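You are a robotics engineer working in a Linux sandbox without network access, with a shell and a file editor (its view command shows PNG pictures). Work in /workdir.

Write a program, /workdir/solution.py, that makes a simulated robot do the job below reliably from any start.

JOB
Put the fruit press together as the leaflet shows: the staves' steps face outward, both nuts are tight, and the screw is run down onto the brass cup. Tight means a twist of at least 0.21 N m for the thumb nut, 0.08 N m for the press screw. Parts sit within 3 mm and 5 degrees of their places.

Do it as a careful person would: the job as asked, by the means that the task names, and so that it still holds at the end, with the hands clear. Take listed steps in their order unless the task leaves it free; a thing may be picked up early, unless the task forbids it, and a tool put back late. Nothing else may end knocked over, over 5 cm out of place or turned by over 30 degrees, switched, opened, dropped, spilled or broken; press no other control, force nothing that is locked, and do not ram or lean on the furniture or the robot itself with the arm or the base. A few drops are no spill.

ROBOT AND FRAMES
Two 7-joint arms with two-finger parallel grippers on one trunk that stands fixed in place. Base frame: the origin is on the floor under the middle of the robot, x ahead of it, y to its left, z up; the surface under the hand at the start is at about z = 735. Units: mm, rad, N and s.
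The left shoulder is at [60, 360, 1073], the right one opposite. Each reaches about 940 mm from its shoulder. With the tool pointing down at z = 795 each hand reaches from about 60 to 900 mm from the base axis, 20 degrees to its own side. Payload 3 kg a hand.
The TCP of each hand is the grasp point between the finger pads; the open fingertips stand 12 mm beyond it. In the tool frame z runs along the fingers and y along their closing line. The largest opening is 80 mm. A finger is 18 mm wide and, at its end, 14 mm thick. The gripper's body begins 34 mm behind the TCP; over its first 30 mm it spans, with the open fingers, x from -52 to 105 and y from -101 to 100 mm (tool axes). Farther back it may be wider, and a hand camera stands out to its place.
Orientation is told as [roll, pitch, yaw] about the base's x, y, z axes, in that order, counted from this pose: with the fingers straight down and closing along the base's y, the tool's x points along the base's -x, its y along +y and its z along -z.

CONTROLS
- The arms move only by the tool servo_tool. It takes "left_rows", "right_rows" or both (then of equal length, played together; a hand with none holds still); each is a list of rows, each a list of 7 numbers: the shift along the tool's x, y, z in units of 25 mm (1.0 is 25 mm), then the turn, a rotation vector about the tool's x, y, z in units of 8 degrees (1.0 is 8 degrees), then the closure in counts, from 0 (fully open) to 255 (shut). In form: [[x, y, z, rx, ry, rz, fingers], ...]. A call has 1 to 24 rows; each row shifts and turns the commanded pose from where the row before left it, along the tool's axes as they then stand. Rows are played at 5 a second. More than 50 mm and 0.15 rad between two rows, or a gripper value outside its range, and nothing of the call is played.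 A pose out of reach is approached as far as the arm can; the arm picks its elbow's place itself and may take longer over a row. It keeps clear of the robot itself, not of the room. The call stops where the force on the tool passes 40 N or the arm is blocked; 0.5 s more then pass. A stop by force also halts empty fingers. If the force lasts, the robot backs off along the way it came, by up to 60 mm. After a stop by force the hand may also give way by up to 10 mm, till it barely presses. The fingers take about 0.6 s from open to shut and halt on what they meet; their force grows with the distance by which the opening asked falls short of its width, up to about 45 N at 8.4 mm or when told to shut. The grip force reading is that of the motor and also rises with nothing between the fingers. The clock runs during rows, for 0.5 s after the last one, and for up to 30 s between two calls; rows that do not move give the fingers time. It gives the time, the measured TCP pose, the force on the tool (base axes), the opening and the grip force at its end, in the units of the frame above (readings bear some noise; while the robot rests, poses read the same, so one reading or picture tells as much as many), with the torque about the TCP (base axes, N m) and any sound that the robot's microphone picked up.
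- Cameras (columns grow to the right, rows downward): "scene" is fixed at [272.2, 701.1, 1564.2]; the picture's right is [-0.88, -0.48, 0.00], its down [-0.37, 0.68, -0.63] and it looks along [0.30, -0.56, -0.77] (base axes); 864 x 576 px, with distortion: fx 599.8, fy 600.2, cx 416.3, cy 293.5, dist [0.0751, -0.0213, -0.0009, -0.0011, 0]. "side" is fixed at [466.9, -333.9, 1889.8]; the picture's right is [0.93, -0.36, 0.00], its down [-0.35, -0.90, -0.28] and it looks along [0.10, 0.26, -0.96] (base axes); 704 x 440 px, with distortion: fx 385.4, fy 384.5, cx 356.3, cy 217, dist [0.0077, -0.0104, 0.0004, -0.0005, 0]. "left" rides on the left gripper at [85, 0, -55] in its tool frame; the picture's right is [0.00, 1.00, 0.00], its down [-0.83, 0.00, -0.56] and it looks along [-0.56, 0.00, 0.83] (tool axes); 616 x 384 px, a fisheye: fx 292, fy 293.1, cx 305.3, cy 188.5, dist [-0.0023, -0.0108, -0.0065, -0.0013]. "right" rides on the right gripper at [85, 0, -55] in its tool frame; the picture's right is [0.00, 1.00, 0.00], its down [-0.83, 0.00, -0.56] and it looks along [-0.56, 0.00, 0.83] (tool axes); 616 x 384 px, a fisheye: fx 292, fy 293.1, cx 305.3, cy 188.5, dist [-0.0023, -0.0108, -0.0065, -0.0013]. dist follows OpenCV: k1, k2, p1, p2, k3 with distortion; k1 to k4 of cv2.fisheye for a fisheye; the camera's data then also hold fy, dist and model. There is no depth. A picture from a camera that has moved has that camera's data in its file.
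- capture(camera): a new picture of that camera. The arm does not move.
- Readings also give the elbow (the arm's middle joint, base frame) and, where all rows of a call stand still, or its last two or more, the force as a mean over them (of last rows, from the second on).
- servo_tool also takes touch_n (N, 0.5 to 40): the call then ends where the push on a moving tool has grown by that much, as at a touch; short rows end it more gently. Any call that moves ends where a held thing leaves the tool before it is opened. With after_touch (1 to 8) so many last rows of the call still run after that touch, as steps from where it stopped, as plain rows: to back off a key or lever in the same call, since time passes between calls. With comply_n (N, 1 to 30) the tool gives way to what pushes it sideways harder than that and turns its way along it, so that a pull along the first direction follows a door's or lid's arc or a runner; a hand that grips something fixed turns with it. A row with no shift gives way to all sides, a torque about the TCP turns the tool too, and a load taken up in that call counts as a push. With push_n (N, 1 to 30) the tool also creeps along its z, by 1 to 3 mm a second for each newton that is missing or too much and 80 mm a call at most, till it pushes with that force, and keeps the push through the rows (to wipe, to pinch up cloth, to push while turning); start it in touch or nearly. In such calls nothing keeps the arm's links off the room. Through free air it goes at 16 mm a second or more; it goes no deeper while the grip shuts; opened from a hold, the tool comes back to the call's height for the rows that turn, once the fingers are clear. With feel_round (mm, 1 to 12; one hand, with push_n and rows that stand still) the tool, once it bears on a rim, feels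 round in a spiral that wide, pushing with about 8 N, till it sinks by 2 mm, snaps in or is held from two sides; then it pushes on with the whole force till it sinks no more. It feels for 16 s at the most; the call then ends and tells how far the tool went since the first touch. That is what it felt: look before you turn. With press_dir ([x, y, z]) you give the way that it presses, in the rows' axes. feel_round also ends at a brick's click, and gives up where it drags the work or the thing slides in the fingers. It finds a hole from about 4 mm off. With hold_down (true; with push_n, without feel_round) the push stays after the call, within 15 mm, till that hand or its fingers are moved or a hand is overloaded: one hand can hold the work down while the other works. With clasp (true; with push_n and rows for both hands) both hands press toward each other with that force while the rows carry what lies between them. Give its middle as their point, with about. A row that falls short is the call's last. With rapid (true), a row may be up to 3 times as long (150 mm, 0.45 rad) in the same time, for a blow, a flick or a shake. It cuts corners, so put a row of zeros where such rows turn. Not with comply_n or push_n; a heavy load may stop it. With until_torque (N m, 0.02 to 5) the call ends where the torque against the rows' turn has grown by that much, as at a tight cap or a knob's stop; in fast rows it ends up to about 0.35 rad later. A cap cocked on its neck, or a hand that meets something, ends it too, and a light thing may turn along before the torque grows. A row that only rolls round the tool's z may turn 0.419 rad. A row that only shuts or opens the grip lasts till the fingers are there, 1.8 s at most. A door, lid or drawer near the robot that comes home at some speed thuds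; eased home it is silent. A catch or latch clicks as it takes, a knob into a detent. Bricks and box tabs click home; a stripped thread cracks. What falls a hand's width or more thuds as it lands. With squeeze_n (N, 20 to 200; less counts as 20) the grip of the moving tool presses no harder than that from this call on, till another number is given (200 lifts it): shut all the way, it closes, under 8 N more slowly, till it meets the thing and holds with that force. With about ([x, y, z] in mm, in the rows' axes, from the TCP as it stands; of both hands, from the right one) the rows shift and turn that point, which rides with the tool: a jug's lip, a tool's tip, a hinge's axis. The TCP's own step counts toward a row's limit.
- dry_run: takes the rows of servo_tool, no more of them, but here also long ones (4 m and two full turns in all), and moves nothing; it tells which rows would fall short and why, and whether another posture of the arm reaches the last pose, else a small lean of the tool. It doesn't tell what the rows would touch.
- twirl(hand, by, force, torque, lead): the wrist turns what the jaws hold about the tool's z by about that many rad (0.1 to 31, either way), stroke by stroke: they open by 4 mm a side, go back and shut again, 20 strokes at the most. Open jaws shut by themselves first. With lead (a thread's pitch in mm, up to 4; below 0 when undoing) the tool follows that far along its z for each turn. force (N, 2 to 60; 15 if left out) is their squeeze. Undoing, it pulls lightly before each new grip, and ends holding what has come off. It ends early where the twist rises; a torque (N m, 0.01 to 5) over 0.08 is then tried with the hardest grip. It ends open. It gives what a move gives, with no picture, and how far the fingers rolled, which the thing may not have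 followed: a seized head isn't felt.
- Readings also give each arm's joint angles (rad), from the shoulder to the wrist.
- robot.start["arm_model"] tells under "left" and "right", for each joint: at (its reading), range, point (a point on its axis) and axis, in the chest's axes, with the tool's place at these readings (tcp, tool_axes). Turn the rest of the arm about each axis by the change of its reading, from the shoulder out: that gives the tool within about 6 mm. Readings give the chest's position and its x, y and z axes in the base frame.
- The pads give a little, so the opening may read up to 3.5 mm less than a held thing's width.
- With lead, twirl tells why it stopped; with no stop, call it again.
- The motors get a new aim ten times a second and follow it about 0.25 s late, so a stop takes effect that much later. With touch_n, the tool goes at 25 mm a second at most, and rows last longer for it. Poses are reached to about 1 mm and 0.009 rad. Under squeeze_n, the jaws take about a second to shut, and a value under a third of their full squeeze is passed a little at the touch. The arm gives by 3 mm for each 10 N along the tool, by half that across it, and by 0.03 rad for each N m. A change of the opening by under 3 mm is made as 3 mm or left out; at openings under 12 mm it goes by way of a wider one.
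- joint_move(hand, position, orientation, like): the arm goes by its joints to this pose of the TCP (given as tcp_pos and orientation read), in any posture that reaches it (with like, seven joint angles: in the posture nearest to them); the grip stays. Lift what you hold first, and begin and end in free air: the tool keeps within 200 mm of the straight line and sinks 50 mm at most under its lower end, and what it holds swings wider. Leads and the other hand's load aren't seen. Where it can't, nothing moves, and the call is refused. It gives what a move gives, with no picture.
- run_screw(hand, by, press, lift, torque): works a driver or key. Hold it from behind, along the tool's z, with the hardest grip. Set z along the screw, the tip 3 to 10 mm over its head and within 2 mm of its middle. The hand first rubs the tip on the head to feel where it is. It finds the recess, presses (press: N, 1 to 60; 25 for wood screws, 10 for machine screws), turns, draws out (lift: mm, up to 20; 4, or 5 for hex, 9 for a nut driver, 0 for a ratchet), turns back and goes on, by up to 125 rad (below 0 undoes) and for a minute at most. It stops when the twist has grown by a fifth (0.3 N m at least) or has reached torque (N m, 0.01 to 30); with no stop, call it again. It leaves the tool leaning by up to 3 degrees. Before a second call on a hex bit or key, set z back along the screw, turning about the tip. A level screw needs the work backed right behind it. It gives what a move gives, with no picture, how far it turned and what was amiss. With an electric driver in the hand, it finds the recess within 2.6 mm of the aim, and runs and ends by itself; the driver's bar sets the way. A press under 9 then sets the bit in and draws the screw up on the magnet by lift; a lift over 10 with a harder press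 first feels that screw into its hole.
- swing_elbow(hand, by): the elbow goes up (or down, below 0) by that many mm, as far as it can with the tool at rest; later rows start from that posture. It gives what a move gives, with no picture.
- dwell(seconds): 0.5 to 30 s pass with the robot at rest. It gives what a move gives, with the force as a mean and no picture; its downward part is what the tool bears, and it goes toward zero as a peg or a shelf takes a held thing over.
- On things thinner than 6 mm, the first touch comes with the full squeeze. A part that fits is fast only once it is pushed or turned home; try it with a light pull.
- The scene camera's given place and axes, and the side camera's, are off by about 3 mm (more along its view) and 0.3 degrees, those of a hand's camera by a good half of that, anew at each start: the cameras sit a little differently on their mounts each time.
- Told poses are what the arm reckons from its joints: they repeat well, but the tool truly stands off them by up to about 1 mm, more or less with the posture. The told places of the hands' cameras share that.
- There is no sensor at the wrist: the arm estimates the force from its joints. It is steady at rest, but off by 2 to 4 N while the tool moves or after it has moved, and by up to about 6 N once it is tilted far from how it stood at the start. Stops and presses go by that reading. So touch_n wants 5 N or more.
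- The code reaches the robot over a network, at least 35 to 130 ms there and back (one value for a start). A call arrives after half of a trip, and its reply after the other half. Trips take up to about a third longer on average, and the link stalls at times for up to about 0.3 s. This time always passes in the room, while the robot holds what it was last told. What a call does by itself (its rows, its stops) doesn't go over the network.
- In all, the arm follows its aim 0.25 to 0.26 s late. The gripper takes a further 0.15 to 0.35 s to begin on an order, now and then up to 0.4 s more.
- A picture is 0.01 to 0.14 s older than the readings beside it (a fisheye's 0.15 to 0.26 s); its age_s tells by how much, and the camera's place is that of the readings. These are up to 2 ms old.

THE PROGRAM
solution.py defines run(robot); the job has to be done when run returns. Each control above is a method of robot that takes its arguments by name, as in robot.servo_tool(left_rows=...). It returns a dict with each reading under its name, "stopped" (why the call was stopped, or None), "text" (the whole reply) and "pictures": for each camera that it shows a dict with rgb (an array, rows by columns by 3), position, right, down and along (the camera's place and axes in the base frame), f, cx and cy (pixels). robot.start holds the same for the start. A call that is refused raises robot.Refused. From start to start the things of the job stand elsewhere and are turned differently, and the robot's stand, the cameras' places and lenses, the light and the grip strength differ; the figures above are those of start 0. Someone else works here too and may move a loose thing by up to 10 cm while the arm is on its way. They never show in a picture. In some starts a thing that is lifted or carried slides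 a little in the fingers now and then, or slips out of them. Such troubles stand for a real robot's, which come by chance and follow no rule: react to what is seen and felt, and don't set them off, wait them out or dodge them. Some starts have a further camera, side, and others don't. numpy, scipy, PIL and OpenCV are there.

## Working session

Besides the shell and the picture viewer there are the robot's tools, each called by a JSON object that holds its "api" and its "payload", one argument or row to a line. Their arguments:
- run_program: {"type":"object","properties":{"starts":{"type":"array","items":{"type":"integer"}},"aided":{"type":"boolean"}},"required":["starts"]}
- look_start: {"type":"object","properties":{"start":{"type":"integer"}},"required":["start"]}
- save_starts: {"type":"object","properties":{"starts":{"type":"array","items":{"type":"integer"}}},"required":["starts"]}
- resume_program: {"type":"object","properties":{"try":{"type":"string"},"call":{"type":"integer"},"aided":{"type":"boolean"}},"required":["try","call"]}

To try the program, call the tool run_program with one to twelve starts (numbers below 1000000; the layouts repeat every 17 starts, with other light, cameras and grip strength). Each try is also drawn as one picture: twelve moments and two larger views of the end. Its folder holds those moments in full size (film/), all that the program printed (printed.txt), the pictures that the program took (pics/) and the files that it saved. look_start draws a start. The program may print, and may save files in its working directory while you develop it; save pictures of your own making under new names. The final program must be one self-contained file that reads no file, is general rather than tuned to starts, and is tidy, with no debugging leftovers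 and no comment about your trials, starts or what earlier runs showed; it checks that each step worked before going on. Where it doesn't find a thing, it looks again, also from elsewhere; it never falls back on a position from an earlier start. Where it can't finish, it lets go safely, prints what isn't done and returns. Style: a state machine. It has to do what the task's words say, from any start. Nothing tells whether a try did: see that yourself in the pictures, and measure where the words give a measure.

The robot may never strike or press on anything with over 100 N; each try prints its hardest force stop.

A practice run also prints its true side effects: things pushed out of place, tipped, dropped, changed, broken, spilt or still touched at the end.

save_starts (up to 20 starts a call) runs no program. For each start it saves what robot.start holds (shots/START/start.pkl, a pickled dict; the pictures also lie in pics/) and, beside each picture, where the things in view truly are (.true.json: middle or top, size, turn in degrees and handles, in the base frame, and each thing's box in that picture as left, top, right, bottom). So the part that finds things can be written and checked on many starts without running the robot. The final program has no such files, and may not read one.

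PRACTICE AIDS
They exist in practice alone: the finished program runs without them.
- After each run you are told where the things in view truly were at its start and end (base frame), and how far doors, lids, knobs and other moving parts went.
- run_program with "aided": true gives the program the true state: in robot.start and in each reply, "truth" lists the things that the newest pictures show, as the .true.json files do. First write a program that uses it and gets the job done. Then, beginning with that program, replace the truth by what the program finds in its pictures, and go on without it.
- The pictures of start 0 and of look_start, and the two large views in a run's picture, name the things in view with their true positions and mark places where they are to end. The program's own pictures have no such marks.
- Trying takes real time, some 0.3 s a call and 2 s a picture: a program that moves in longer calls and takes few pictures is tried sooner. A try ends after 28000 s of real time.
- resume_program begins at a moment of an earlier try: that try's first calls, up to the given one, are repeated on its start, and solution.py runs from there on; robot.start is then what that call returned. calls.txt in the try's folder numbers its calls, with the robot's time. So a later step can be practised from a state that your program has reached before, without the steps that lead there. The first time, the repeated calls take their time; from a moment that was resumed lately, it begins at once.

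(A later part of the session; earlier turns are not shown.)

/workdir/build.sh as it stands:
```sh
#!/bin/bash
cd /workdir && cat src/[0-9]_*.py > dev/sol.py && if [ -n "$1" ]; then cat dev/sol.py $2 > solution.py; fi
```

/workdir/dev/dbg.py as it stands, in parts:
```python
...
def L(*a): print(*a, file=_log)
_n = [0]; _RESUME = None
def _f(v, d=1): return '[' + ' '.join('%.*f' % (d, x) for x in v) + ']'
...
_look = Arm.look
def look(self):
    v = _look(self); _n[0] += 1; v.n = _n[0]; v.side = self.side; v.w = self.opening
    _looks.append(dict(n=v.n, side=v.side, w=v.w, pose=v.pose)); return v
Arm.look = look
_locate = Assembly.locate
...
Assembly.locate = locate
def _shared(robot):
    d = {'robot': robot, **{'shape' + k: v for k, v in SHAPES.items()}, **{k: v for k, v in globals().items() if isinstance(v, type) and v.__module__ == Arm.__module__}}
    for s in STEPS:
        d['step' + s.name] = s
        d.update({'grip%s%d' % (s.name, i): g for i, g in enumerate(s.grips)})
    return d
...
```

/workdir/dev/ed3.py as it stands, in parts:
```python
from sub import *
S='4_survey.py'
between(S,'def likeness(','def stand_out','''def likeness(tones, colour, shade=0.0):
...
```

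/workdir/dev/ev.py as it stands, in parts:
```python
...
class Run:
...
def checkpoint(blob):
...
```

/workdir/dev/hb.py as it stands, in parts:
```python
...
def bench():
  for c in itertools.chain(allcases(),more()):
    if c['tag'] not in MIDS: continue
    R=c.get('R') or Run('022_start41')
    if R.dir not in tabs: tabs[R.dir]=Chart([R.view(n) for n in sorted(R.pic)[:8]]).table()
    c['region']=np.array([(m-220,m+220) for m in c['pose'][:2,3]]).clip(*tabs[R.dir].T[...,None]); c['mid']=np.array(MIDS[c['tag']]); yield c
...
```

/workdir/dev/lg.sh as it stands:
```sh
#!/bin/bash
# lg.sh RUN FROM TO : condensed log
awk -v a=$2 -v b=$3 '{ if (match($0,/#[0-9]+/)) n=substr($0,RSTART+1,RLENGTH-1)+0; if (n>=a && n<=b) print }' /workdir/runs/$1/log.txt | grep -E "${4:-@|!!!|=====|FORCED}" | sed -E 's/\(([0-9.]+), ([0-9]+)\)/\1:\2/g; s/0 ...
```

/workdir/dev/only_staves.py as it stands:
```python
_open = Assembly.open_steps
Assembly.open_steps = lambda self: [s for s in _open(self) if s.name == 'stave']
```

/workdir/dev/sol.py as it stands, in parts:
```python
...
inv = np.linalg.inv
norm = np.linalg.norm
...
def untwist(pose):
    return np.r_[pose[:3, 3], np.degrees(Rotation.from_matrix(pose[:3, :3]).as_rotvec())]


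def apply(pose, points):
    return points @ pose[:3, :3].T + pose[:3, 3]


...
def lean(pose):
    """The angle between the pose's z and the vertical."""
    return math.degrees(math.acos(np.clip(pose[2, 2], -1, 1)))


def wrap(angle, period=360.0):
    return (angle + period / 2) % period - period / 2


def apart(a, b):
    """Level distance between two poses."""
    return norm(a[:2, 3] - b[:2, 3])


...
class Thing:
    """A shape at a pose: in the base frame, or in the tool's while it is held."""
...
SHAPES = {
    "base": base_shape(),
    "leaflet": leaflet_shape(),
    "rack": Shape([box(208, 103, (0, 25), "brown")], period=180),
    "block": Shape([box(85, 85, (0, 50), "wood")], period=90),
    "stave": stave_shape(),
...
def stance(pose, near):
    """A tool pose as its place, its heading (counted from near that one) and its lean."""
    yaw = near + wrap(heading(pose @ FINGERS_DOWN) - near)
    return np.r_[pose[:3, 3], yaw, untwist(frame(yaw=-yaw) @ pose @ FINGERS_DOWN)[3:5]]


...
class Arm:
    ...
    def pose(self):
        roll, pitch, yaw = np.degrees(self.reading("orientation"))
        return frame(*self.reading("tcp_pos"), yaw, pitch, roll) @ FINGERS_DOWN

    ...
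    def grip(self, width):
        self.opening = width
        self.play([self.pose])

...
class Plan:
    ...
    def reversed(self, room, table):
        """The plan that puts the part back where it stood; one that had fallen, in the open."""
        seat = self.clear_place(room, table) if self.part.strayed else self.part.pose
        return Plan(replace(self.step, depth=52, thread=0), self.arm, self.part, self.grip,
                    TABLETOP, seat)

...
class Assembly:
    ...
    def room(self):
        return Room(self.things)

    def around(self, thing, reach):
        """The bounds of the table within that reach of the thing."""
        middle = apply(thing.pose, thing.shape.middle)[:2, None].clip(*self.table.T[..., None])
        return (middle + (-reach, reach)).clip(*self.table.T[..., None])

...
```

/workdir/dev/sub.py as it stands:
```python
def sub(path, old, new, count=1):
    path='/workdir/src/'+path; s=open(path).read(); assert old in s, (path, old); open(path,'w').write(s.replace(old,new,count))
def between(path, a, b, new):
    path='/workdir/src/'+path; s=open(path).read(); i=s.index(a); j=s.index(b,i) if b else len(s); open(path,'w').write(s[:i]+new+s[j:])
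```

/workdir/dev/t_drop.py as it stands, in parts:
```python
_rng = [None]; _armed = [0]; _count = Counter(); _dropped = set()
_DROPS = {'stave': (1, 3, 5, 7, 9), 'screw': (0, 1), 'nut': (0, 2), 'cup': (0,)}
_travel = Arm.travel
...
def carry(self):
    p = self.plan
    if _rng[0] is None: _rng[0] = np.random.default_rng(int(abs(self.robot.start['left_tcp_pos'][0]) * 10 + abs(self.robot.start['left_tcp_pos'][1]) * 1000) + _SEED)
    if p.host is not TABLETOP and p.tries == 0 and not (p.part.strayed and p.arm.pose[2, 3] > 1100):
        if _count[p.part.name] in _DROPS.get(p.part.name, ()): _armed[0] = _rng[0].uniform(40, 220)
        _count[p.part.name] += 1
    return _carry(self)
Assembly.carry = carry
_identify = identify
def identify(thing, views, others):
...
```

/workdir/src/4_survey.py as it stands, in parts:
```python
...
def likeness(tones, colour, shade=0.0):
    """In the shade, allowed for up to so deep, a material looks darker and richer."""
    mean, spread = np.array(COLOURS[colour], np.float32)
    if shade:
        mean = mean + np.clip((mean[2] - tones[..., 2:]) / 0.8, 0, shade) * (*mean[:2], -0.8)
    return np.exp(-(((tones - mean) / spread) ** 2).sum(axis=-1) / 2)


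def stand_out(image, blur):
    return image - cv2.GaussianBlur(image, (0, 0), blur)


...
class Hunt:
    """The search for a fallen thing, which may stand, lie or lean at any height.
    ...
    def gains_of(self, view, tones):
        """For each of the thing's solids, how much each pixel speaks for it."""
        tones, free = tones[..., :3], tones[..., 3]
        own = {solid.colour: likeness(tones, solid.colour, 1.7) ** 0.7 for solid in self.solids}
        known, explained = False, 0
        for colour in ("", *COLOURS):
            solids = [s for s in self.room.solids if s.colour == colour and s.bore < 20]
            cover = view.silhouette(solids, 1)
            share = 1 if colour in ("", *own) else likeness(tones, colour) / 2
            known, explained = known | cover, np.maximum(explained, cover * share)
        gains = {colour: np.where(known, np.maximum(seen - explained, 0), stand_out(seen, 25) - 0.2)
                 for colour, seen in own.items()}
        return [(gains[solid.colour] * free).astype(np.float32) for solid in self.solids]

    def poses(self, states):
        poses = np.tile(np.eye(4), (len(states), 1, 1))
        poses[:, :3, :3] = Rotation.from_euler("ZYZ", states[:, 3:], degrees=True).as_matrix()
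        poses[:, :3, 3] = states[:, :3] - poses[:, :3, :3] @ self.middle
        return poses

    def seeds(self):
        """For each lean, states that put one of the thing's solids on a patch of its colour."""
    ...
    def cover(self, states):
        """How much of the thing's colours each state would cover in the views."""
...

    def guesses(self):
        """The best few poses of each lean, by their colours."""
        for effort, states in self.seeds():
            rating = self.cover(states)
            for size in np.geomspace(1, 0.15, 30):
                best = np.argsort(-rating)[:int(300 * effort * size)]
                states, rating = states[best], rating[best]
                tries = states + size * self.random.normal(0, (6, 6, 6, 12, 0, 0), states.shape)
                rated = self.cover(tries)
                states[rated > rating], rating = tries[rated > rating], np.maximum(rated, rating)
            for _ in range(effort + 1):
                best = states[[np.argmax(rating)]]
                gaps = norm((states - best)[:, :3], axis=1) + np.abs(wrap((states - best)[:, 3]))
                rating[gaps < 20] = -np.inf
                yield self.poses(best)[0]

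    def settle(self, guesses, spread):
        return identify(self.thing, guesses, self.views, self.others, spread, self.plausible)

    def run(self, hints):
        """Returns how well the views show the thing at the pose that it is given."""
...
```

```bash
cd /workdir/dev && cat > ed4.py <<'E'
from sub import *
S='4_survey.py'
sub(S,'likeness(tones, solid.colour, 1.7) ** 0.7','likeness(tones, solid.colour, 1.3)')
sub(S,'likeness(tones, colour) / 2','likeness(tones, colour)')
sub(S,'''        gains = {colour: np.where(known, np.maximum(seen - explained, 0), stand_out(seen, 25) - 0.2)
                 for colour, seen in own.items()}''','''        gains = {colour: np.where(known, np.maximum(seen - explained, 0),
                                  stand_out(seen ** 0.7 * ~known, 25) - 0.2)
                 for colour, seen in own.items()}''')
E
python3 ed4.py && cd .. && ./build.sh && cd dev
export OMP_NUM_THREADS=1 OPENBLAS_NUM_THREADS=1
(python3 -W ignore hb.py 0 > h0.txt 2>&1 &  python3 -W ignore hb.py 1 > h1.txt 2>&1; wait); sort -k2,2 -k1,1 h0.txt h1.txt
```

```text
0.1 screw t8 nearest 4 mm lean 90 cover 364 | best 364 [ 570. -306.  749.  139.   90.   90.] n<12: 3
1.1 screw t8 nearest 9 mm lean 90 cover 703 | best 703 [ 601. -444.  752.   77.   90.   90.] n<12: 1
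2.1 screw t9 nearest 3 mm lean 90 cover 355 | best 355 [ 714. -301.  743.  110.   90.   90.] n<12: 1
3.1 screw t9 nearest 3 mm lean 90 cover 212 | best 214 [ 719.  -54.  749. -102.   90.  -90.] n<12: 1
4.1 screw t9 nearest 1 mm lean 90 cover 653 | best 653 [ 524. -218.  749.   46.   90.   90.] n<12: 3
7.1 screw t9 nearest 6 mm lean 90 cover 561 | best 561 [ 485. -202.  752.   99.   90.   90.] n<12: 2
0.0 stave t8 nearest 1 mm lean 90 cover 668 | best 718 [551.  -3. 741. 151.  90.   0.] n<12: 7
0@117 stave t10 nearest 3 mm lean 180 cover 378 | best 453 [574. -29. 828.  93.   0.   0.] n<12: 5
0@311 stave t10 nearest 134 mm lean 130 cover 463 | best 586 [612. 121. 807. 178. 180.   0.] n<12: 0
0@50 stave t10 nearest 2 mm lean 70 cover 733 | best 742 [588. 177. 756. 100. 110. 180.] n<12: 6
1.0 stave t9 nearest 4 mm lean 180 cover 272 | best 272 [523.  -2. 807. -13. 180.   0.] n<12: 5
1@124 stave t11 nearest 10 mm lean 50 cover 229 | best 253 [565.   9. 767.  59.  90. 180.] n<12: 2
1@166 stave t10 nearest 1 mm lean 90 cover 782 | best 937 [519.  53. 767.  79. 110. 180.] n<12: 4
1@50 stave t10 nearest 5 mm lean 90 cover 487 | best 504 [570. -91. 784. -79. 180.   0.] n<12: 4
2@165 stave t10 nearest 3 mm lean 70 cover 261 | best 434 [ 589.   16.  743. -134.   90.   90.] n<12: 6
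2@199 stave t11 nearest 90 mm lean 50 cover 394 | best 598 [631.  90. 764.  14. 110.  90.] n<12: 0
4.0 stave t9 nearest 10 mm lean 90 cover 62 | best 84 [618. 206. 807. -67. 180.   0.] n<12: 2
41 stave t9 nearest 5 mm lean 90 cover 326 | best 397 [420. 300. 794. 132. 130. 180.] n<12: 5
7@121 stave t10 nearest 8 mm lean 130 cover 349 | best 371 [487. 301. 787. -53. 130.  -0.] n<12: 2
7@225 stave t10 nearest 7 mm lean 110 cover 735 | best 735 [613. 230. 757.  56. 110. 180.] n<12: 3
```

```bash
cd /workdir/dev && cat > ed5.py <<'E'
from sub import *
S='4_survey.py'
between(S,'    def guesses(self):','    def settle(','''    def guesses(self):
        """The best few poses of each lean, by their colours and well apart."""
        for effort, states in self.seeds():
            rating = self.cover(states)
            for size in np.geomspace(1, 0.15, 30):
                order = np.argsort(-rating)
                _, firsts = np.unique(states[order, :4] // 15, axis=0, return_index=True)
                best = order[np.sort(firsts)[:int(300 * effort * size)]]
                states, rating = states[best], rating[best]
                tries = states + size * self.random.normal(0, (6, 6, 6, 12, 0, 0), states.shape)
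                rated = self.cover(tries)
                states[rated > rating], rating = tries[rated > rating], np.maximum(rated, rating)
            for gap in [20] * effort + [60, 60]:
                best = states[[np.argmax(rating)]]
                gaps = norm((states - best)[:, :3], axis=1) + np.abs(wrap((states - best)[:, 3]))
                rating[gaps < gap] = -np.inf
                yield self.poses(best)[0]

''')
sub(S,'''            for gap in [20] * effort + [60, 60]:
                best = states[[np.argmax(rating)]]
                gaps = norm((states - best)[:, :3], axis=1) + np.abs(wrap((states - best)[:, 3]))
                rating[gaps < gap] = -np.inf
''','''            for k in range(effort + 2):
                best = states[[np.argmax(rating)]]
                gaps = norm((states - best)[:, :3], axis=1)
                turns = np.abs(wrap((states - best)[:, 3]))
                rating[gaps + turns < 20 if k < effort else gaps < 60] = -np.inf
''')
E
python3 ed5.py && cd .. && ./build.sh && cd dev
cat > hb2.py <<'E'
from hb import *
for i,c in enumerate(bench()):
    if i%2!=int(sys.argv[1]): continue
    t=Thing(c['name'],SHAPES[c['name']],c['pose']); t0=time.process_time(); r=Hunt(t,c['views'],c['region'],c['known']).run([]); m=apply(t.pose,t.shape.middle)
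    print(c['tag'],c['name'],'t%.0f'%(time.process_time()-t0),'r %.2f'%r,'off %.0f'%norm(m-c['mid']),m.round(0),'lean %.0f'%lean(t.pose),flush=True)
E
export OMP_NUM_THREADS=1 OPENBLAS_NUM_THREADS=1
(python3 -W ignore hb2.py 0 > h0.txt 2>&1 &  python3 -W ignore hb2.py 1 > h1.txt 2>&1; wait); sort -k2,2 -k1,1 h0.txt h1.txt
```

```text
0.1 screw t15 r 0.68 off 1 [ 570. -307.  745.] lean 85
1.1 screw t16 r 0.48 off 2 [ 602. -444.  741.] lean 81
2.1 screw t14 r 0.70 off 1 [ 713. -305.  744.] lean 86
3.1 screw t14 r 0.75 off 2 [ 653. -245.  743.] lean 87
4.1 screw t16 r 0.56 off 2 [ 525. -220.  750.] lean 92
7.1 screw t14 r 0.52 off 1 [ 485. -204.  746.] lean 85
0.0 stave t18 r 0.52 off 0 [552.  -2. 743.] lean 85
0@117 stave t24 r 0.49 off 1 [572. -32. 829.] lean 0
0@311 stave t23 r 0.58 off 1 [572. -32. 829.] lean 0
0@50 stave t22 r 0.73 off 0 [587. 175. 758.] lean 68
1.0 stave t19 r 0.52 off 0 [525.  -3. 810.] lean 0
1@124 stave t24 r 0.55 off 0 [542.   2. 796.] lean 36
1@166 stave t23 r 0.65 off 0 [519.  35. 766.] lean 90
1@50 stave t19 r 0.48 off 4 [603. -99. 744.] lean 95
2@165 stave t20 r 0.55 off 1 [586.  17. 748.] lean 89
2@199 stave t22 r 0.56 off 0 [644.   6. 830.] lean 10
4.0 stave t17 r 0.49 off 3 [653. 202. 775.] lean 88
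41 stave t19 r 0.48 off 0 [430. 292. 774.] lean 90
7@121 stave t24 r 0.24 off 16 [495. 291. 796.] lean 104
7@225 stave t23 r 0.51 off 8 [610. 221. 747.] lean 80
```

```bash
cd /workdir/dev && python3 - <<'E'
s=open('t_drop.py').read()
s=s[:s.index('_identify = identify')].replace("(1, 3, 5, 7, 9)","(1, 4, 7)").replace("uniform(40, 220)","uniform(60, 220)")+"_SEED = 1\n"
open('t_drop.py','w').write(s)
s=open('dbg.py').read()
s=s.replace('''    v = _look(self); _n[0] += 1; v.n = _n[0]; v.side = self.side; v.w = self.opening
    _looks.append(dict(n=v.n, side=v.side, w=v.w, pose=v.pose)); return v
''','''    real = self.robot; got = {}
    class R:
        def capture(_, **k): got.update(real.capture(**k)); return got
    self.robot = R()
    try: v = _look(self)
    finally: self.robot = real
    _n[0] += 1; v.n = _n[0]; v.side = self.side; v.w = self.opening
    T = got.get('truth') or []; v.truth = T['things'] if isinstance(T, dict) else T
    _looks.append(dict(n=v.n, side=v.side, w=v.w, pose=v.pose, truth=v.truth)); return v
''')
s=s.replace('''def _shared(robot):''','''def _true(t, views):
    m = apply(t.pose, t.shape.middle); c = [np.array(x['centre']) - m for v in views for x in v.truth if t.name.split()[-1] in x['name'] and 'rack' not in x['name']]
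    return 'true' + _f(min(c, key=norm), 0) if c else ''
_identify = identify; _inhunt = [0]; _rated = []
def identify(thing, guesses, views, others, *a):
    b = thing.pose; guesses = list(guesses); R = [(_identify(thing, [g], views, others, *a), thing.pose) for g in guesses]
    m, thing.pose = max(R, key=lambda r: r[0]); _rated[:] = [round(r[0], 2) for r in R]
    if not _inhunt[0]:
        L('    @%d identify %s m%.2f' % (views[-1].n, thing.name, m), _f(untwist(inv(b) @ thing.pose)), _true(thing, views), _f(_rated, 2))
        _events.append(dict(n=[v.n for v in views], side=views[0].side, w=views[0].w, pose=views[0].pose, mount=views[0].mount.pose, name=thing.name, held=False, before=b, after=thing.pose, m=m, grip=None, load=None, things=[]))
    return m
_hunt = Hunt.run
def hunt(self, hints):
    _inhunt[0] = 1; r = _hunt(self, hints); _inhunt[0] = 0; t = self.thing; views = self.views
    L('    @%d HUNT%d %s r%.2f' % (views[0].n, len(views), t.name, r), _f(apply(t.pose, t.shape.middle), 0), _true(t, views), 'lean %.0f' % lean(t.pose), _f(t.pose[2, :3], 1), _f(_rated, 2))
    _events.append(dict(n=[v.n for v in views], side=views[0].side, w=views[0].w, pose=views[0].pose, mount=views[0].mount.pose, name=t.name, held=False, before=t.pose, after=t.pose, m=r, grip=None, load=None, things=[(o.name, o.pose) for o in self.others], hunt=True, region=self.region))
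    return r
Hunt.run = hunt
def _shared(robot):''')
open('dbg.py','w').write(s)
E
cd .. && ./build.sh 1 "dev/dbg.py dev/t_drop.py dev/only_staves.py" && python3 -c "import solution" && cd dev && cat > cp1.py <<'E'
from ev import *
R=Run('026_start0'); C=[c for c in R.D['checks'] if c[1]=='OFFER'][-1]
A=checkpoint(C[2]); A.table=np.array([(380,1100),(-640,640)]); t0=time.time(); A.plan.part.strayed=True
p=A.plan.reversed(A.room(),A.table); print(time.time()-t0,untwist(p.seat),stance(p.seat@p.grip.pose,0),A.around(A.plan.part,220))
E
python3 cp1.py
```

```text
1.4036033153533936 [696.47 551.35 754.47 106.88 -33.14 105.91] [742.87 518.23 764.16 -35.87  -1.3   11.63] [[ 490.31  930.31]
 [-229.65  210.35]]
```

{"api": "run_program", "payload": {
  "starts": [0,1,2,3,4,5,6,7],
  "aided": true
}}

```text
start 0: the program ran to its end; ended at 640 s after 243 calls; force stops 0; side effects: none; picture: runs/027_start0/film.png
truly, at the start (base frame, mm): press base middle [581.0, -112.0, 837.0], turned 177.0 degrees; stave middle [487.0, 129.0, 793.0], turned -93.0 degrees; stave middle [485.0, 78.0, 793.0], turned -93.0 degrees; stave middle [529.0, 127.0, 793.0], turned -93.0 degrees; stave middle [527.0, 76.0, 793.0], turned -93.0 degrees; stave middle [571.0, 125.0, 793.0], turned -93.0 degrees; stave middle [568.0, 74.0, 793.0], turned -93.0 degrees; stave middle [613.0, 123.0, 793.0], turned -93.0 degrees; stave middle [610.0, 72.0, 793.0], turned -93.0 degrees; stave middle [655.0, 121.0, 793.0], turned -93.0 degrees; stave middle [652.0, 69.0, 793.0], turned -93.0 degrees; wide hoop middle [578.0, 395.0, 743.0], turned 106.0 degrees; narrow hoop middle [853.0, 285.0, 743.0], turned 122.0 degrees; pressing plate middle [505.0, -325.0, 771.0], turned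 -95.0 degrees; thrust cup middle [610.0, -289.0, 743.0], turned -116.0 degrees; press beam middle [754.0, -402.0, 748.0], turned -72.0 degrees
truly, at the end (base frame, mm): press base middle [581.0, -112.0, 837.0], turned 177.0 degrees; stave middle [615.0, -79.0, 830.0], turned 141.0 degrees; stave middle [577.0, -178.0, 830.0], turned -4.0 degrees; stave middle [550.0, -75.0, 830.0], turned -148.0 degrees; stave middle [529.0, -101.0, 830.0], turned -111.0 degrees; stave middle [548.0, 276.0, 742.0], turned -98.0 degrees; stave middle [572.0, 26.0, 742.0], turned -97.0 degrees; stave middle [526.0, -136.0, 830.0], turned -76.0 degrees; stave middle [584.0, -67.0, 830.0], turned 176.0 degrees; stave middle [634.0, -108.0, 830.0], turned 104.0 degrees; stave middle [545.0, -165.0, 830.0], turned -39.0 degrees; wide hoop middle [578.0, 395.0, 743.0], turned 106.0 degrees; narrow hoop middle [853.0, 285.0, 743.0], turned 122.0 degrees; pressing plate middle [505.0, -325.0, 771.0], turned -95.0 degrees; thrust cup middle [610.0, -289.0, 743.0], turned -116.0 degrees; press beam middle [754.0, -402.0, 748.0], turned -72.0 degrees
CARRY: the stave has slipped out of the fingers
Found the stave again
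CARRY: the stave has slipped out of the fingers
Found the stave again
CARRY: the stave has slipped out of the fingers
Found the stave again
GRASP: the fingers did not close on the stave
No hand can bring the stave to its place
Not done: stave, wide hoop, narrow hoop, plate, cup, beam, nut, screw
time 639.7 cpu 270

start 1: the program ran to its end; ended at 1511 s after 546 calls; force stops 0; side effects: none; picture: runs/027_start1/film.png
truly, at the start (base frame, mm): press base middle [623.0, -189.0, 837.0], turned -91.0 degrees; stave middle [506.0, 31.0, 793.0], turned -90.0 degrees; stave middle [506.0, -21.0, 793.0], turned -90.0 degrees; stave middle [548.0, 31.0, 793.0], turned -90.0 degrees; stave middle [548.0, -21.0, 793.0], turned -90.0 degrees; stave middle [590.0, 31.0, 793.0], turned -90.0 degrees; stave middle [590.0, -21.0, 793.0], turned -90.0 degrees; stave middle [632.0, 31.0, 793.0], turned -90.0 degrees; stave middle [632.0, -21.0, 793.0], turned -90.0 degrees; stave middle [674.0, 31.0, 793.0], turned -90.0 degrees; stave middle [674.0, -21.0, 793.0], turned -90.0 degrees; wide hoop middle [495.0, 165.0, 743.0], turned -50.0 degrees; narrow hoop middle [719.0, 208.0, 743.0], turned 122.0 degrees; pressing plate middle [668.0, -406.0, 771.0], turned -153.0 degrees; thrust cup middle [442.0, -542.0, 743.0], turned 97.0 degrees; press beam middle [892.0, -485.0, 748.0], turned -16.0 degrees
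truly, at the end (base frame, mm): press base middle [623.0, -190.0, 837.0], turned -91.0 degrees; stave middle [587.0, -222.0, 830.0], turned -56.0 degrees; stave middle [588.0, -156.0, 830.0], turned -127.0 degrees; stave middle [649.0, -243.0, 830.0], turned 17.0 degrees; stave middle [538.0, -180.0, 794.0], turned -11.0 degrees; stave middle [614.0, 81.0, 759.0], turned -12.0 degrees; stave middle [615.0, -242.0, 830.0], turned -19.0 degrees; stave middle [688.0, -191.0, 830.0], turned 89.0 degrees; stave middle [577.0, -189.0, 830.0], turned -91.0 degrees; stave middle [616.0, -136.0, 830.0], turned -163.0 degrees; stave middle [637.0, -154.0, 811.0], turned 179.0 degrees; wide hoop middle [495.0, 165.0, 743.0], turned -50.0 degrees; narrow hoop middle [719.0, 208.0, 743.0], turned 122.0 degrees; pressing plate middle [668.0, -406.0, 771.0], turned -153.0 degrees; thrust cup middle [442.0, -542.0, 743.0], turned 97.0 degrees; press beam middle [892.0, -485.0, 748.0], turned -16.0 degrees
CARRY: the stave has slipped out of the fingers
Found the stave again
CARRY: the stave has slipped out of the fingers
Found the stave again
CARRY: the stave has slipped out of the fingers
Found the stave again
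GRASP: the stave is not where it was
Found the stave again
GRASP: the fingers did not close on the stave
REACH: the stave is not where it was
Found the stave again
GRASP: the fingers did not close on the stave
REACH: the stave is not where it was
Found the stave again
GRASP: the fingers did not close on the stave
REACH: the stave is not where it was
Found the stave again
OFFER: the other hand can't take the stave
CARRY: the left arm was stopped on its way
CARRY: the left arm was stopped on its way
Found the stave again
INSERT: the stave did not go in
INSERT: the stave did not go in
INSERT: the stave did not go in
INSERT: the stave did not go in
INSERT: the stave did not go in
INSERT: the stave did not go in
INSERT: the stave did not go in
INSERT: the stave did not go in
INSERT: the stave did not go in
INSERT: the stave did not go in
INSERT: the stave did not go in
INSERT: the stave did not go in
INSERT: the stave did not go in
INSERT: the stave did not go in
INSERT: the stave did not go in
INSERT: the stave did not go in
Not done: stave, wide hoop, narrow hoop, plate, cup, beam, nut, screw
time 1510.7 cpu 563

start 2: the program ran to its end; ended at 1690 s after 568 calls; force stops 0; side effects: none; picture: runs/027_start2/film.png
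truly, at the start (base frame, mm): press base middle [664.0, -75.0, 837.0], turned -10.0 degrees; stave middle [502.0, 175.0, 793.0], turned -89.0 degrees; stave middle [503.0, 123.0, 793.0], turned -89.0 degrees; stave middle [544.0, 176.0, 793.0], turned -89.0 degrees; stave middle [545.0, 124.0, 793.0], turned -89.0 degrees; stave middle [586.0, 176.0, 793.0], turned -89.0 degrees; stave middle [587.0, 124.0, 793.0], turned -89.0 degrees; stave middle [628.0, 177.0, 793.0], turned -89.0 degrees; stave middle [629.0, 125.0, 793.0], turned -89.0 degrees; stave middle [670.0, 178.0, 793.0], turned -89.0 degrees; stave middle [671.0, 126.0, 793.0], turned -89.0 degrees; wide hoop middle [525.0, 331.0, 743.0], turned -39.0 degrees; narrow hoop middle [807.0, 207.0, 743.0], turned -64.0 degrees; pressing plate middle [462.0, -317.0, 771.0], turned -85.0 degrees; thrust cup middle [465.0, -179.0, 743.0], turned 159.0 degrees; press beam middle [698.0, -426.0, 748.0], turned -80.0 degrees
truly, at the end (base frame, mm): press base middle [664.0, -75.0, 837.0], turned -10.0 degrees; stave middle [716.0, -92.0, 830.0], turned 62.0 degrees; stave middle [691.0, -115.0, 830.0], turned 26.0 degrees; stave middle [611.0, -72.0, 830.0], turned -82.0 degrees; stave middle [626.0, -104.0, 830.0], turned -46.0 degrees; stave middle [656.0, -120.0, 830.0], turned -10.0 degrees; stave middle [617.0, -39.0, 830.0], turned -118.0 degrees; stave middle [706.0, -26.0, 830.0], turned 135.0 degrees; stave middle [676.0, -10.0, 830.0], turned 170.0 degrees; stave middle [722.0, -57.0, 830.0], turned 98.0 degrees; stave middle [642.0, -14.0, 830.0], turned -154.0 degrees; wide hoop middle [525.0, 331.0, 743.0], turned -39.0 degrees; narrow hoop middle [807.0, 207.0, 743.0], turned -64.0 degrees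; pressing plate middle [462.0, -317.0, 771.0], turned -85.0 degrees; thrust cup middle [465.0, -179.0, 743.0], turned 159.0 degrees; press beam middle [698.0, -426.0, 748.0], turned -80.0 degrees
CARRY: the stave has slipped out of the fingers
Found the stave again
CARRY: the stave has slipped out of the fingers
Found the stave again
CARRY: the stave has slipped out of the fingers
Found the stave again
CARRY: the stave has slipped out of the fingers
Found the stave again
REACH: the stave is not where it was
Found the stave again
OFFER: the other hand can't take the stave
Found the stave again
OFFER: the other hand can't take the stave
Found the stave again
OFFER: the other hand can't take the stave
Found the stave again
OFFER: the other hand can't take the stave
Found the stave again
OFFER: the other hand can't take the stave
Found the stave again
OFFER: the other hand can't take the stave
Found the stave again
OFFER: the other hand can't take the stave
Found the stave again
OFFER: the other hand can't take the stave
Found the stave again
The press is put together
time 1689.7 cpu 724

start 3: the program ran to its end; ended at 960 s after 346 calls; force stops 0; side effects: none; picture: runs/027_start3/film.png
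truly, at the start (base frame, mm): press base middle [717.0, -7.0, 837.0], turned -91.0 degrees; stave middle [547.0, 250.0, 793.0], turned -92.0 degrees; stave middle [546.0, 198.0, 793.0], turned -92.0 degrees; stave middle [589.0, 248.0, 793.0], turned -92.0 degrees; stave middle [588.0, 196.0, 793.0], turned -92.0 degrees; stave middle [631.0, 247.0, 793.0], turned -92.0 degrees; stave middle [630.0, 195.0, 793.0], turned -92.0 degrees; stave middle [673.0, 246.0, 793.0], turned -92.0 degrees; stave middle [672.0, 194.0, 793.0], turned -92.0 degrees; stave middle [715.0, 245.0, 793.0], turned -92.0 degrees; stave middle [714.0, 193.0, 793.0], turned -92.0 degrees; wide hoop middle [545.0, 419.0, 743.0], turned 89.0 degrees; narrow hoop middle [783.0, 433.0, 743.0], turned -59.0 degrees; pressing plate middle [508.0, -96.0, 771.0], turned 28.0 degrees; thrust cup middle [541.0, -228.0, 743.0], turned 119.0 degrees; press beam middle [681.0, -388.0, 748.0], turned -65.0 degrees
truly, at the end (base frame, mm): press base middle [717.0, -7.0, 837.0], turned -91.0 degrees; stave middle [670.0, -6.0, 830.0], turned -91.0 degrees; stave middle [710.0, 47.0, 830.0], turned -163.0 degrees; stave middle [783.0, -8.0, 830.0], turned 89.0 degrees; stave middle [743.0, -60.0, 830.0], turned 17.0 degrees; stave middle [745.0, 45.0, 830.0], turned 161.0 degrees; stave middle [681.0, -39.0, 830.0], turned -56.0 degrees; stave middle [682.0, 26.0, 830.0], turned -127.0 degrees; stave middle [708.0, -60.0, 830.0], turned -19.0 degrees; stave middle [772.0, 25.0, 830.0], turned 125.0 degrees; stave middle [771.0, -41.0, 830.0], turned 53.0 degrees; wide hoop middle [545.0, 419.0, 743.0], turned 89.0 degrees; narrow hoop middle [783.0, 433.0, 743.0], turned -59.0 degrees; pressing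 plate middle [508.0, -96.0, 771.0], turned 28.0 degrees; thrust cup middle [541.0, -228.0, 743.0], turned 119.0 degrees; press beam middle [681.0, -388.0, 748.0], turned -65.0 degrees
CARRY: the stave has slipped out of the fingers
Found the stave again
CARRY: the stave has slipped out of the fingers
Found the stave again
CARRY: the stave has slipped out of the fingers
Found the stave again
REACH: the left arm would fall short with the stave
OFFER: the other hand can't take the stave
Found the stave again
The press is put together
time 960.1 cpu 371

start 4: the program ran to its end; ended at 933 s after 346 calls; force stops 0; side effects: none; picture: runs/027_start4/film.png
truly, at the start (base frame, mm): press base middle [622.0, 3.0, 837.0], turned -85.0 degrees; stave middle [556.0, 231.0, 793.0], turned -90.0 degrees; stave middle [556.0, 179.0, 793.0], turned -90.0 degrees; stave middle [598.0, 231.0, 793.0], turned -90.0 degrees; stave middle [598.0, 179.0, 793.0], turned -90.0 degrees; stave middle [640.0, 231.0, 793.0], turned -90.0 degrees; stave middle [640.0, 179.0, 793.0], turned -90.0 degrees; stave middle [682.0, 231.0, 793.0], turned -90.0 degrees; stave middle [682.0, 179.0, 793.0], turned -90.0 degrees; stave middle [724.0, 231.0, 793.0], turned -90.0 degrees; stave middle [724.0, 179.0, 793.0], turned -90.0 degrees; wide hoop middle [591.0, 378.0, 743.0], turned -24.0 degrees; narrow hoop middle [840.0, 366.0, 743.0], turned -2.0 degrees; pressing plate middle [485.0, -214.0, 771.0], turned -146.0 degrees; thrust cup middle [818.0, -89.0, 743.0], turned -96.0 degrees; press beam middle [780.0, -256.0, 748.0], turned -91.0 degrees
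truly, at the end (base frame, mm): press base middle [622.0, 3.0, 837.0], turned -85.0 degrees; stave middle [610.0, 56.0, 830.0], turned -157.0 degrees; stave middle [589.0, -32.0, 830.0], turned -50.0 degrees; stave middle [618.0, -50.0, 830.0], turned -14.0 degrees; stave middle [584.0, 34.0, 830.0], turned -121.0 degrees; stave middle [679.0, -25.0, 830.0], turned 59.0 degrees; stave middle [607.0, 127.0, 748.0], turned 77.0 degrees; stave middle [653.0, -48.0, 830.0], turned 23.0 degrees; stave middle [576.0, 0.0, 830.0], turned -86.0 degrees; stave middle [688.0, 9.0, 830.0], turned 95.0 degrees; stave middle [645.0, 59.0, 830.0], turned 167.0 degrees; wide hoop middle [591.0, 378.0, 743.0], turned -24.0 degrees; narrow hoop middle [840.0, 366.0, 743.0], turned -2.0 degrees; pressing plate middle [485.0, -214.0, 771.0], turned -146.0 degrees; thrust cup middle [818.0, -89.0, 743.0], turned -96.0 degrees; press beam middle [780.0, -256.0, 748.0], turned -91.0 degrees
CARRY: the stave has slipped out of the fingers
Found the stave again
CARRY: the stave has slipped out of the fingers
Found the stave again
OFFER: the other hand can't take the stave
Found the stave again
CARRY: the stave has slipped out of the fingers
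Found the stave again
GRASP: the fingers did not get round the stave
REACH: the stave stands otherwise than planned
CARRY: the stave has slipped out of the fingers
Found the stave again
No hand can bring the stave to its place
Not done: stave, wide hoop, narrow hoop, plate, cup, beam, nut, screw
time 932.5 cpu 367

start 5: the program ran to its end; ended at 1110 s after 374 calls; force stops 2, the hardest at 40 N; side effects: none; picture: runs/027_start5/film.png
truly, at the start (base frame, mm): press base middle [590.0, -163.0, 837.0], turned -83.0 degrees; stave middle [485.0, 73.0, 793.0], turned -92.0 degrees; stave middle [483.0, 21.0, 793.0], turned -92.0 degrees; stave middle [527.0, 71.0, 793.0], turned -92.0 degrees; stave middle [525.0, 19.0, 793.0], turned -92.0 degrees; stave middle [569.0, 69.0, 793.0], turned -92.0 degrees; stave middle [567.0, 17.0, 793.0], turned -92.0 degrees; stave middle [611.0, 67.0, 793.0], turned -92.0 degrees; stave middle [609.0, 15.0, 793.0], turned -92.0 degrees; stave middle [653.0, 66.0, 793.0], turned -92.0 degrees; stave middle [651.0, 14.0, 793.0], turned -92.0 degrees; wide hoop middle [436.0, 257.0, 743.0], turned -98.0 degrees; narrow hoop middle [622.0, 246.0, 743.0], turned -77.0 degrees; pressing plate middle [367.0, -371.0, 771.0], turned 178.0 degrees; thrust cup middle [494.0, -506.0, 743.0], turned 21.0 degrees; press beam middle [711.0, -484.0, 748.0], turned 87.0 degrees
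truly, at the end (base frame, mm): press base middle [590.0, -163.0, 837.0], turned -83.0 degrees; stave middle [531.0, -114.0, 787.0], turned 146.0 degrees; stave middle [590.0, -217.0, 830.0], turned -11.0 degrees; stave middle [559.0, -200.0, 830.0], turned -48.0 degrees; stave middle [611.0, -107.0, 830.0], turned 169.0 degrees; stave middle [551.0, -134.0, 830.0], turned -119.0 degrees; stave middle [642.0, -123.0, 830.0], turned 133.0 degrees; stave middle [577.0, -111.0, 830.0], turned -155.0 degrees; stave middle [545.0, -169.0, 830.0], turned -84.0 degrees; stave middle [656.0, -155.0, 830.0], turned 98.0 degrees; stave middle [624.0, -213.0, 830.0], turned 26.0 degrees; wide hoop middle [436.0, 257.0, 743.0], turned -98.0 degrees; narrow hoop middle [622.0, 246.0, 743.0], turned -77.0 degrees; pressing plate middle [367.0, -371.0, 771.0], turned 178.0 degrees; thrust cup middle [494.0, -506.0, 743.0], turned 21.0 degrees; press beam middle [711.0, -484.0, 748.0], turned 87.0 degrees
CARRY: the stave has slipped out of the fingers
Found the stave again
CARRY: the stave has slipped out of the fingers
Found the stave again
GRASP: the fingers did not get round the stave
GRASP: the fingers did not get round the stave
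GRASP: the fingers did not get round the stave
CARRY: the stave has slipped out of the fingers
Found the stave again
GRASP: the fingers did not close on the stave
REACH: the stave is not where it was
Found the stave again
No hand can bring the stave to its place
Not done: stave, wide hoop, narrow hoop, plate, cup, beam, nut, screw
time 1109.9 cpu 473

start 6: the program ran to its end; ended at 660 s after 244 calls; force stops 0; side effects: none; picture: runs/027_start6/film.png
truly, at the start (base frame, mm): press base middle [630.0, -98.0, 837.0], turned -92.0 degrees; stave middle [590.0, 175.0, 793.0], turned -97.0 degrees; stave middle [584.0, 123.0, 793.0], turned -97.0 degrees; stave middle [631.0, 170.0, 793.0], turned -97.0 degrees; stave middle [626.0, 118.0, 793.0], turned -97.0 degrees; stave middle [673.0, 165.0, 793.0], turned -97.0 degrees; stave middle [667.0, 114.0, 793.0], turned -97.0 degrees; stave middle [715.0, 160.0, 793.0], turned -97.0 degrees; stave middle [709.0, 109.0, 793.0], turned -97.0 degrees; stave middle [757.0, 156.0, 793.0], turned -97.0 degrees; stave middle [751.0, 104.0, 793.0], turned -97.0 degrees; wide hoop middle [495.0, 312.0, 743.0], turned 86.0 degrees; narrow hoop middle [714.0, 334.0, 743.0], turned 114.0 degrees; pressing plate middle [487.0, -341.0, 771.0], turned 180.0 degrees; thrust cup middle [853.0, -143.0, 743.0], turned -162.0 degrees; press beam middle [833.0, -444.0, 748.0], turned 89.0 degrees
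truly, at the end (base frame, mm): press base middle [630.0, -98.0, 837.0], turned -92.0 degrees; stave middle [656.0, -152.0, 830.0], turned 16.0 degrees; stave middle [596.0, -64.0, 830.0], turned -128.0 degrees; stave middle [625.0, -44.0, 830.0], turned -164.0 degrees; stave middle [594.0, -129.0, 830.0], turned -57.0 degrees; stave middle [687.0, -66.0, 830.0], turned 123.0 degrees; stave middle [727.0, 43.0, 742.0], turned 68.0 degrees; stave middle [697.0, -100.0, 830.0], turned 88.0 degrees; stave middle [621.0, -151.0, 830.0], turned -20.0 degrees; stave middle [584.0, -96.0, 830.0], turned -93.0 degrees; stave middle [710.0, 14.0, 785.0], turned -70.0 degrees; wide hoop middle [495.0, 312.0, 743.0], turned 86.0 degrees; narrow hoop middle [714.0, 334.0, 743.0], turned 114.0 degrees; pressing plate middle [487.0, -341.0, 771.0], turned 180.0 degrees; thrust cup middle [853.0, -143.0, 743.0], turned -162.0 degrees; press beam middle [833.0, -444.0, 748.0], turned 89.0 degrees
CARRY: the stave has slipped out of the fingers
Found the stave again
CARRY: the stave has slipped out of the fingers
Found the stave again
CARRY: the stave has slipped out of the fingers
Found the stave again
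No hand can bring the stave to its place
Not done: stave, wide hoop, narrow hoop, plate, cup, beam, nut, screw
time 659.5 cpu 255

start 7: the program ran to its end; ended at 965 s after 358 calls; force stops 0; side effects: none; picture: runs/027_start7/film.png
truly, at the start (base frame, mm): press base middle [569.0, 60.0, 837.0], turned -88.0 degrees; stave middle [380.0, 321.0, 793.0], turned -105.0 degrees; stave middle [367.0, 270.0, 793.0], turned -105.0 degrees; stave middle [421.0, 310.0, 793.0], turned -105.0 degrees; stave middle [407.0, 260.0, 793.0], turned -105.0 degrees; stave middle [461.0, 299.0, 793.0], turned -105.0 degrees; stave middle [448.0, 249.0, 793.0], turned -105.0 degrees; stave middle [502.0, 288.0, 793.0], turned -105.0 degrees; stave middle [488.0, 238.0, 793.0], turned -105.0 degrees; stave middle [542.0, 277.0, 793.0], turned -105.0 degrees; stave middle [529.0, 227.0, 793.0], turned -105.0 degrees; wide hoop middle [430.0, 527.0, 743.0], turned -101.0 degrees; narrow hoop middle [719.0, 452.0, 743.0], turned -1.0 degrees; pressing plate middle [434.0, -147.0, 771.0], turned 159.0 degrees; thrust cup middle [581.0, -123.0, 743.0], turned -115.0 degrees; press beam middle [676.0, -212.0, 748.0], turned 81.0 degrees
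truly, at the end (base frame, mm): press base middle [569.0, 60.0, 837.0], turned -88.0 degrees; stave middle [595.0, 114.0, 830.0], turned 164.0 degrees; stave middle [523.0, 59.0, 830.0], turned -88.0 degrees; stave middle [534.0, 26.0, 830.0], turned -53.0 degrees; stave middle [561.0, 113.0, 830.0], turned -161.0 degrees; stave middle [625.0, 29.0, 830.0], turned 56.0 degrees; stave middle [850.0, 603.0, 742.0], turned 90.0 degrees; stave middle [533.0, 92.0, 830.0], turned -124.0 degrees; stave middle [563.0, 7.0, 830.0], turned -16.0 degrees; stave middle [598.0, 7.0, 830.0], turned 19.0 degrees; stave middle [635.0, 62.0, 830.0], turned 92.0 degrees; wide hoop middle [430.0, 527.0, 743.0], turned -101.0 degrees; narrow hoop middle [719.0, 452.0, 743.0], turned -1.0 degrees; pressing plate middle [434.0, -147.0, 771.0], turned 159.0 degrees; thrust cup middle [581.0, -123.0, 743.0], turned -115.0 degrees; press beam middle [676.0, -212.0, 748.0], turned 81.0 degrees
CARRY: the stave has slipped out of the fingers
Found the stave again
GRASP: the fingers did not close on the stave
REACH: the stave is not where it was
Found the stave again
CARRY: the stave has slipped out of the fingers
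Found the stave again
CARRY: the stave has slipped out of the fingers
Found the stave again
OFFER: the other hand can't take the stave
EXAMINE: the left arm was stopped on its way
SEARCH: the left arm was stopped on its way
EXAMINE: the left arm was stopped on its way
EXAMINE: the left arm was stopped on its way
The stave is not seen
Not done: stave, wide hoop, narrow hoop, plate, cup, beam, nut, screw
time 964.8 cpu 399
```

```bash
cd /workdir && for s in 0 2 7; do echo "## $s"; dev/lg.sh 027_start$s 0 9999 "!!!|FORCED|HUNT|identify|=====.*'stave'" 175 | grep -v "slipped out" | sed -E 's/ seat .*//; s/0\.([0-9]{2})/.\1/g' | head -42; done
```

```text
## 0
  FORCED DROP stave 133
    @50 HUNT4 stave r.54 [549 287 747] true[0 2 -5] lean 105 [-0.9 0.2 -0.3] [.54 .00 .00 .00 .00 .00 .24 .24]
    @58 HUNT3 stave r.36 [551 292 748] true[-2 -3 -6] lean 94 [1.0 0.3 -0.1] [.36 .32 .25 .22 .33 .35 .27 .22]
  FORCED DROP stave 124
    @108 HUNT4 stave r.62 [572 25 742] true[0 1 -0] lean 90 [1.0 0.1 0.0] [.62 .47 .00 .00 .60 .61 .00 .00]
    @116 HUNT3 stave r.59 [572 26 741] true[-0 -0 1] lean 90 [1.0 -0.0 0.0] [.59 .34 .00 .00 .49 .46 .00 .00]
  FORCED DROP stave 117
    @165 HUNT4 stave r.53 [511 71 811] true[-0 0 0] lean 0 [-0.0 0.0 1.0] [.53 .39 .23 .24 .37 .40 .19 .22]
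    @173 HUNT3 stave r.45 [511 71 811] true[-0 -0 0] lean 0 [-0.0 -0.0 1.0] [.45 .35 .18 .19 .32 .34 .19 .21]
===== stave left grip [10.0 -0.0 24.2 -180.0 0.0 -94.4] ('stave', 2, 0)
  !!! the fingers did not close on the stave
## 2
  FORCED DROP stave 209
    @51 HUNT4 stave r.28 [580 104 777] true[3 -10 7] lean 134 [0.7 -0.0 -0.7] [.28 .20 .11 .13 .23 .23 .12 .14]
    @59 HUNT3 stave r.19 [604 110 771] true[-21 -16 13] lean 138 [0.7 0.1 -0.7] [.19 .07 .00 .03 .11 .09 .00 .00]
    @67 HUNT8 stave r.38 [583 101 778] true[0 -7 6] lean 137 [0.7 0.0 -0.7] [.38 .28 .15 .13 .28 .26 .27 .21]
    @81 HUNT3 stave r.25 [584 95 779] true[-1 -1 5] lean 147 [0.5 0.2 -0.8] [.25 .13 .06 .04 .15 .16 .10 .10]
    @88 HUNT8 stave r.55 [584 97 784] true[-1 -3 -0] lean 168 [-0.2 0.1 -1.0] [.55 .54 .43 .40 .51 .53 .36 .38]
    @102 HUNT3 stave r.60 [583 94 784] true[0 0 0] lean 21 [-0.4 -0.0 0.9] [.60 .48 .25 .25 .40 .47 .21 .20]
  FORCED DROP stave 138
    @151 HUNT4 stave r.55 [672 -9 805] true[-0 -0 0] lean 90 [1.0 -0.0 -0.0] [.55 .35 .18 .21 .50 .45 .17 .18]
    @161 HUNT3 stave r.56 [673 -9 805] true[-1 0 -0] lean 90 [1.0 0.0 -0.0] [.56 .32 .17 .17 .49 .42 .17 .16]
===== stave right grip [4.5 0.0 22.9 0.0 0.0 115.2] ('stave', 2, 0)
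    @181 identify stave m.62 [1.5 -0.6 -1.2 -0.1 -0.1 -0.3] true[-0 -0 0] [.62 .50 .31 .28 .40 .55 .37 .28]
    @181 identify stave m.62 [-0.0 -0.0 0.0 -0.0 -0.0 -0.0] true[-0 -0 0] [.62 .54 .33 .41 .41 .54 .37 .23]
  FORCED DROP stave 129
    @245 HUNT4 stave r.69 [495 -70 749] true[-1 0 -1] lean 90 [0.0 1.0 0.0] [.69 .58 .31 .31 .54 .55 .32 .32]
    @253 HUNT3 stave r.68 [494 -70 748] true[-0 0 -0] lean 90 [-0.0 1.0 -0.0] [.68 .48 .25 .24 .52 .52 .26 .25]
===== stave right grip [0.0 4.9 69.0 90.0 0.0 78.1] ('stave', 9, -18)
    @270 HUNT4 stave r.72 [457 -104 749] true[-0 1 -1] lean 90 [0.0 1.0 0.0] [.72 .61 .32 .29 .59 .58 .35 .32]
    @278 HUNT3 stave r.64 [457 -104 748] true[-0 1 -0] lean 90 [-0.0 1.0 -0.0] [.64 .45 .21 .19 .49 .48 .24 .24]
===== stave right grip [-0.0 5.0 40.0 90.0 0.0 90.1] ('stave', 1, 0)
    @299 identify stave m.70 [0.3 0.3 -0.4 -0.1 -0.0 0.5] true[-0 0 -0] [.70 .49 .41 .36 .42 .47 .35 .39]
    @299 identify stave m.70 [-0.0 -0.0 -0.0 -0.0 -0.0 -0.0] true[-0 0 -0] [.70 .49 .38 .27 .43 .47 .34 .31]
  !!! the stave is not where it was
    @356 HUNT4 stave r.66 [585 81 762] true[-0 1 -1] lean 67 [-0.9 -0.1 0.4] [.66 .62 .26 .21 .52 .59 .22 .23]
    @368 HUNT3 stave r.62 [585 82 761] true[0 -0 -0] lean 66 [-0.9 -0.1 0.4] [.62 .54 .17 .20 .46 .49 .18 .23]
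===== stave left grip [-4.0 0.0 42.9 -180.0 0.0 53.9] ('stave', 0, 0)
  !!! the other hand can't take the stave
    @389 HUNT3 stave r.62 [655 507 742] true[0 0 -0] lean 90 [-1.0 -0.0 -0.0] [.62 .53 .00 .10 .47 .47 .04 .04]
===== stave left grip [-7.5 0.0 40.0 -180.0 0.0 90.1] ('stave', 0, 0)
  !!! the other hand can't take the stave
    @409 HUNT3 stave r.59 [655 501 742] true[0 -1 -0] lean 90 [-1.0 -0.0 -0.0] [.59 .54 .18 .20 .47 .47 .18 .07]
===== stave left grip [-7.5 -0.0 40.0 -180.0 -0.0 90.0] ('stave', 0, 0)
  !!! the other hand can't take the stave
    @429 HUNT3 stave r.62 [659 504 742] true[0 0 -0] lean 90 [-1.0 -0.0 -0.0] [.62 .54 .03 .22 .47 .47 .06 .05]
===== stave left grip [-7.5 -0.0 40.0 -180.0 -0.0 90.0] ('stave', 0, 0)
  !!! the other hand can't take the stave
    @448 HUNT3 stave r.59 [653 497 742] true[1 -0 -0] lean 90 [-1.0 -0.0 0.0] [.59 .53 .19 .19 .48 .49 .20 .20]
===== stave left grip [-7.5 0.0 40.0 -180.0 0.0 90.0] ('stave', 0, 0)
  !!! the other hand can't take the stave
    @467 HUNT3 stave r.59 [656 500 742] true[-0 0 -0] lean 90 [-1.0 -0.0 -0.0] [.59 .53 .18 .19 .47 .46 .08 .01]
===== stave left grip [-7.5 0.0 40.0 -180.0 0.0 90.1] ('stave', 0, 0)
  !!! the other hand can't take the stave
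## 7
  FORCED DROP stave 199
    @51 HUNT4 stave r.37 [566 4 811] true[-12 30 -0] lean 89 [-0.0 1.0 0.0] [.35 .37 .31 .31 .29 .33 .30 .30]
    @59 HUNT3 stave r.52 [554 33 811] true[-0 1 0] lean 90 [0.0 -1.0 0.0] [.52 .43 .31 .24 .39 .42 .24 .23]
===== stave left grip [0.0 -10.0 55.0 90.0 -0.0 -89.9] ('stave', 5, 34)
  !!! the fingers did not close on the stave
===== stave right grip [-0.0 -10.0 55.0 90.0 0.0 -89.9] ('stave', 5, 34)
  !!! the stave is not where it was
    @78 HUNT4 stave r.49 [564 39 810] true[-1 -0 1] lean 90 [-0.0 -1.0 0.0] [.49 .43 .28 .26 .38 .42 .24 .23]
    @89 HUNT3 stave r.50 [563 39 811] true[0 -0 -0] lean 90 [0.0 -1.0 0.0] [.50 .40 .23 .20 .36 .38 .19 .15]
===== stave right grip [-0.0 -10.0 55.0 90.0 -0.0 -89.9] ('stave', 5, 18)
    @111 identify stave m.62 [-0.2 2.7 1.1 5.2 0.1 1.7] true[0 0 1] [.62 .49 .35 .42 .44 .53 .44 .41]
    @111 identify stave m.68 [-0.0 0.2 0.1 0.7 0.0 -0.2] true[0 1 0] [.68 .49 .38 .30 .45 .53 .39 .38]
  FORCED DROP stave 119
    @172 HUNT4 stave r.80 [437 126 742] true[1 0 0] lean 91 [1.0 -0.0 -0.0] [.80 .53 .12 .11 .72 .67 .20 .00]
    @181 HUNT3 stave r.61 [438 126 742] true[0 0 -0] lean 90 [1.0 -0.0 -0.0] [.61 .40 .09 .06 .50 .45 .10 .10]
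  FORCED DROP stave 85
    @231 HUNT4 stave r.76 [500 188 785] true[-0 1 0] lean 0 [-0.0 0.0 1.0] [.76 .59 .28 .30 .54 .63 .33 .30]
    @239 HUNT3 stave r.60 [500 189 785] true[-0 0 0] lean 0 [0.0 -0.0 1.0] [.60 .52 .20 .21 .43 .50 .22 .22]
===== stave left grip [7.3 -0.0 79.6 0.0 0.0 78.0] ('stave', 10, -34)
  !!! the other hand can't take the stave
  !!! the left arm was stopped on its way
  !!! the left arm was stopped on its way
    @321 HUNT8 stave r.90 [848 602 744] true[2 1 -2] lean 89 [1.0 -0.0 0.0] [.90 .78 .45 .57 .82 .78 .42 .52]
  !!! the left arm was stopped on its way
    @339 HUNT8 stave r.84 [848 601 743] true[2 2 -1] lean 88 [1.0 -0.0 0.0] [.84 .74 .48 .52 .79 .76 .42 .49]
  !!! the left arm was stopped on its way
```

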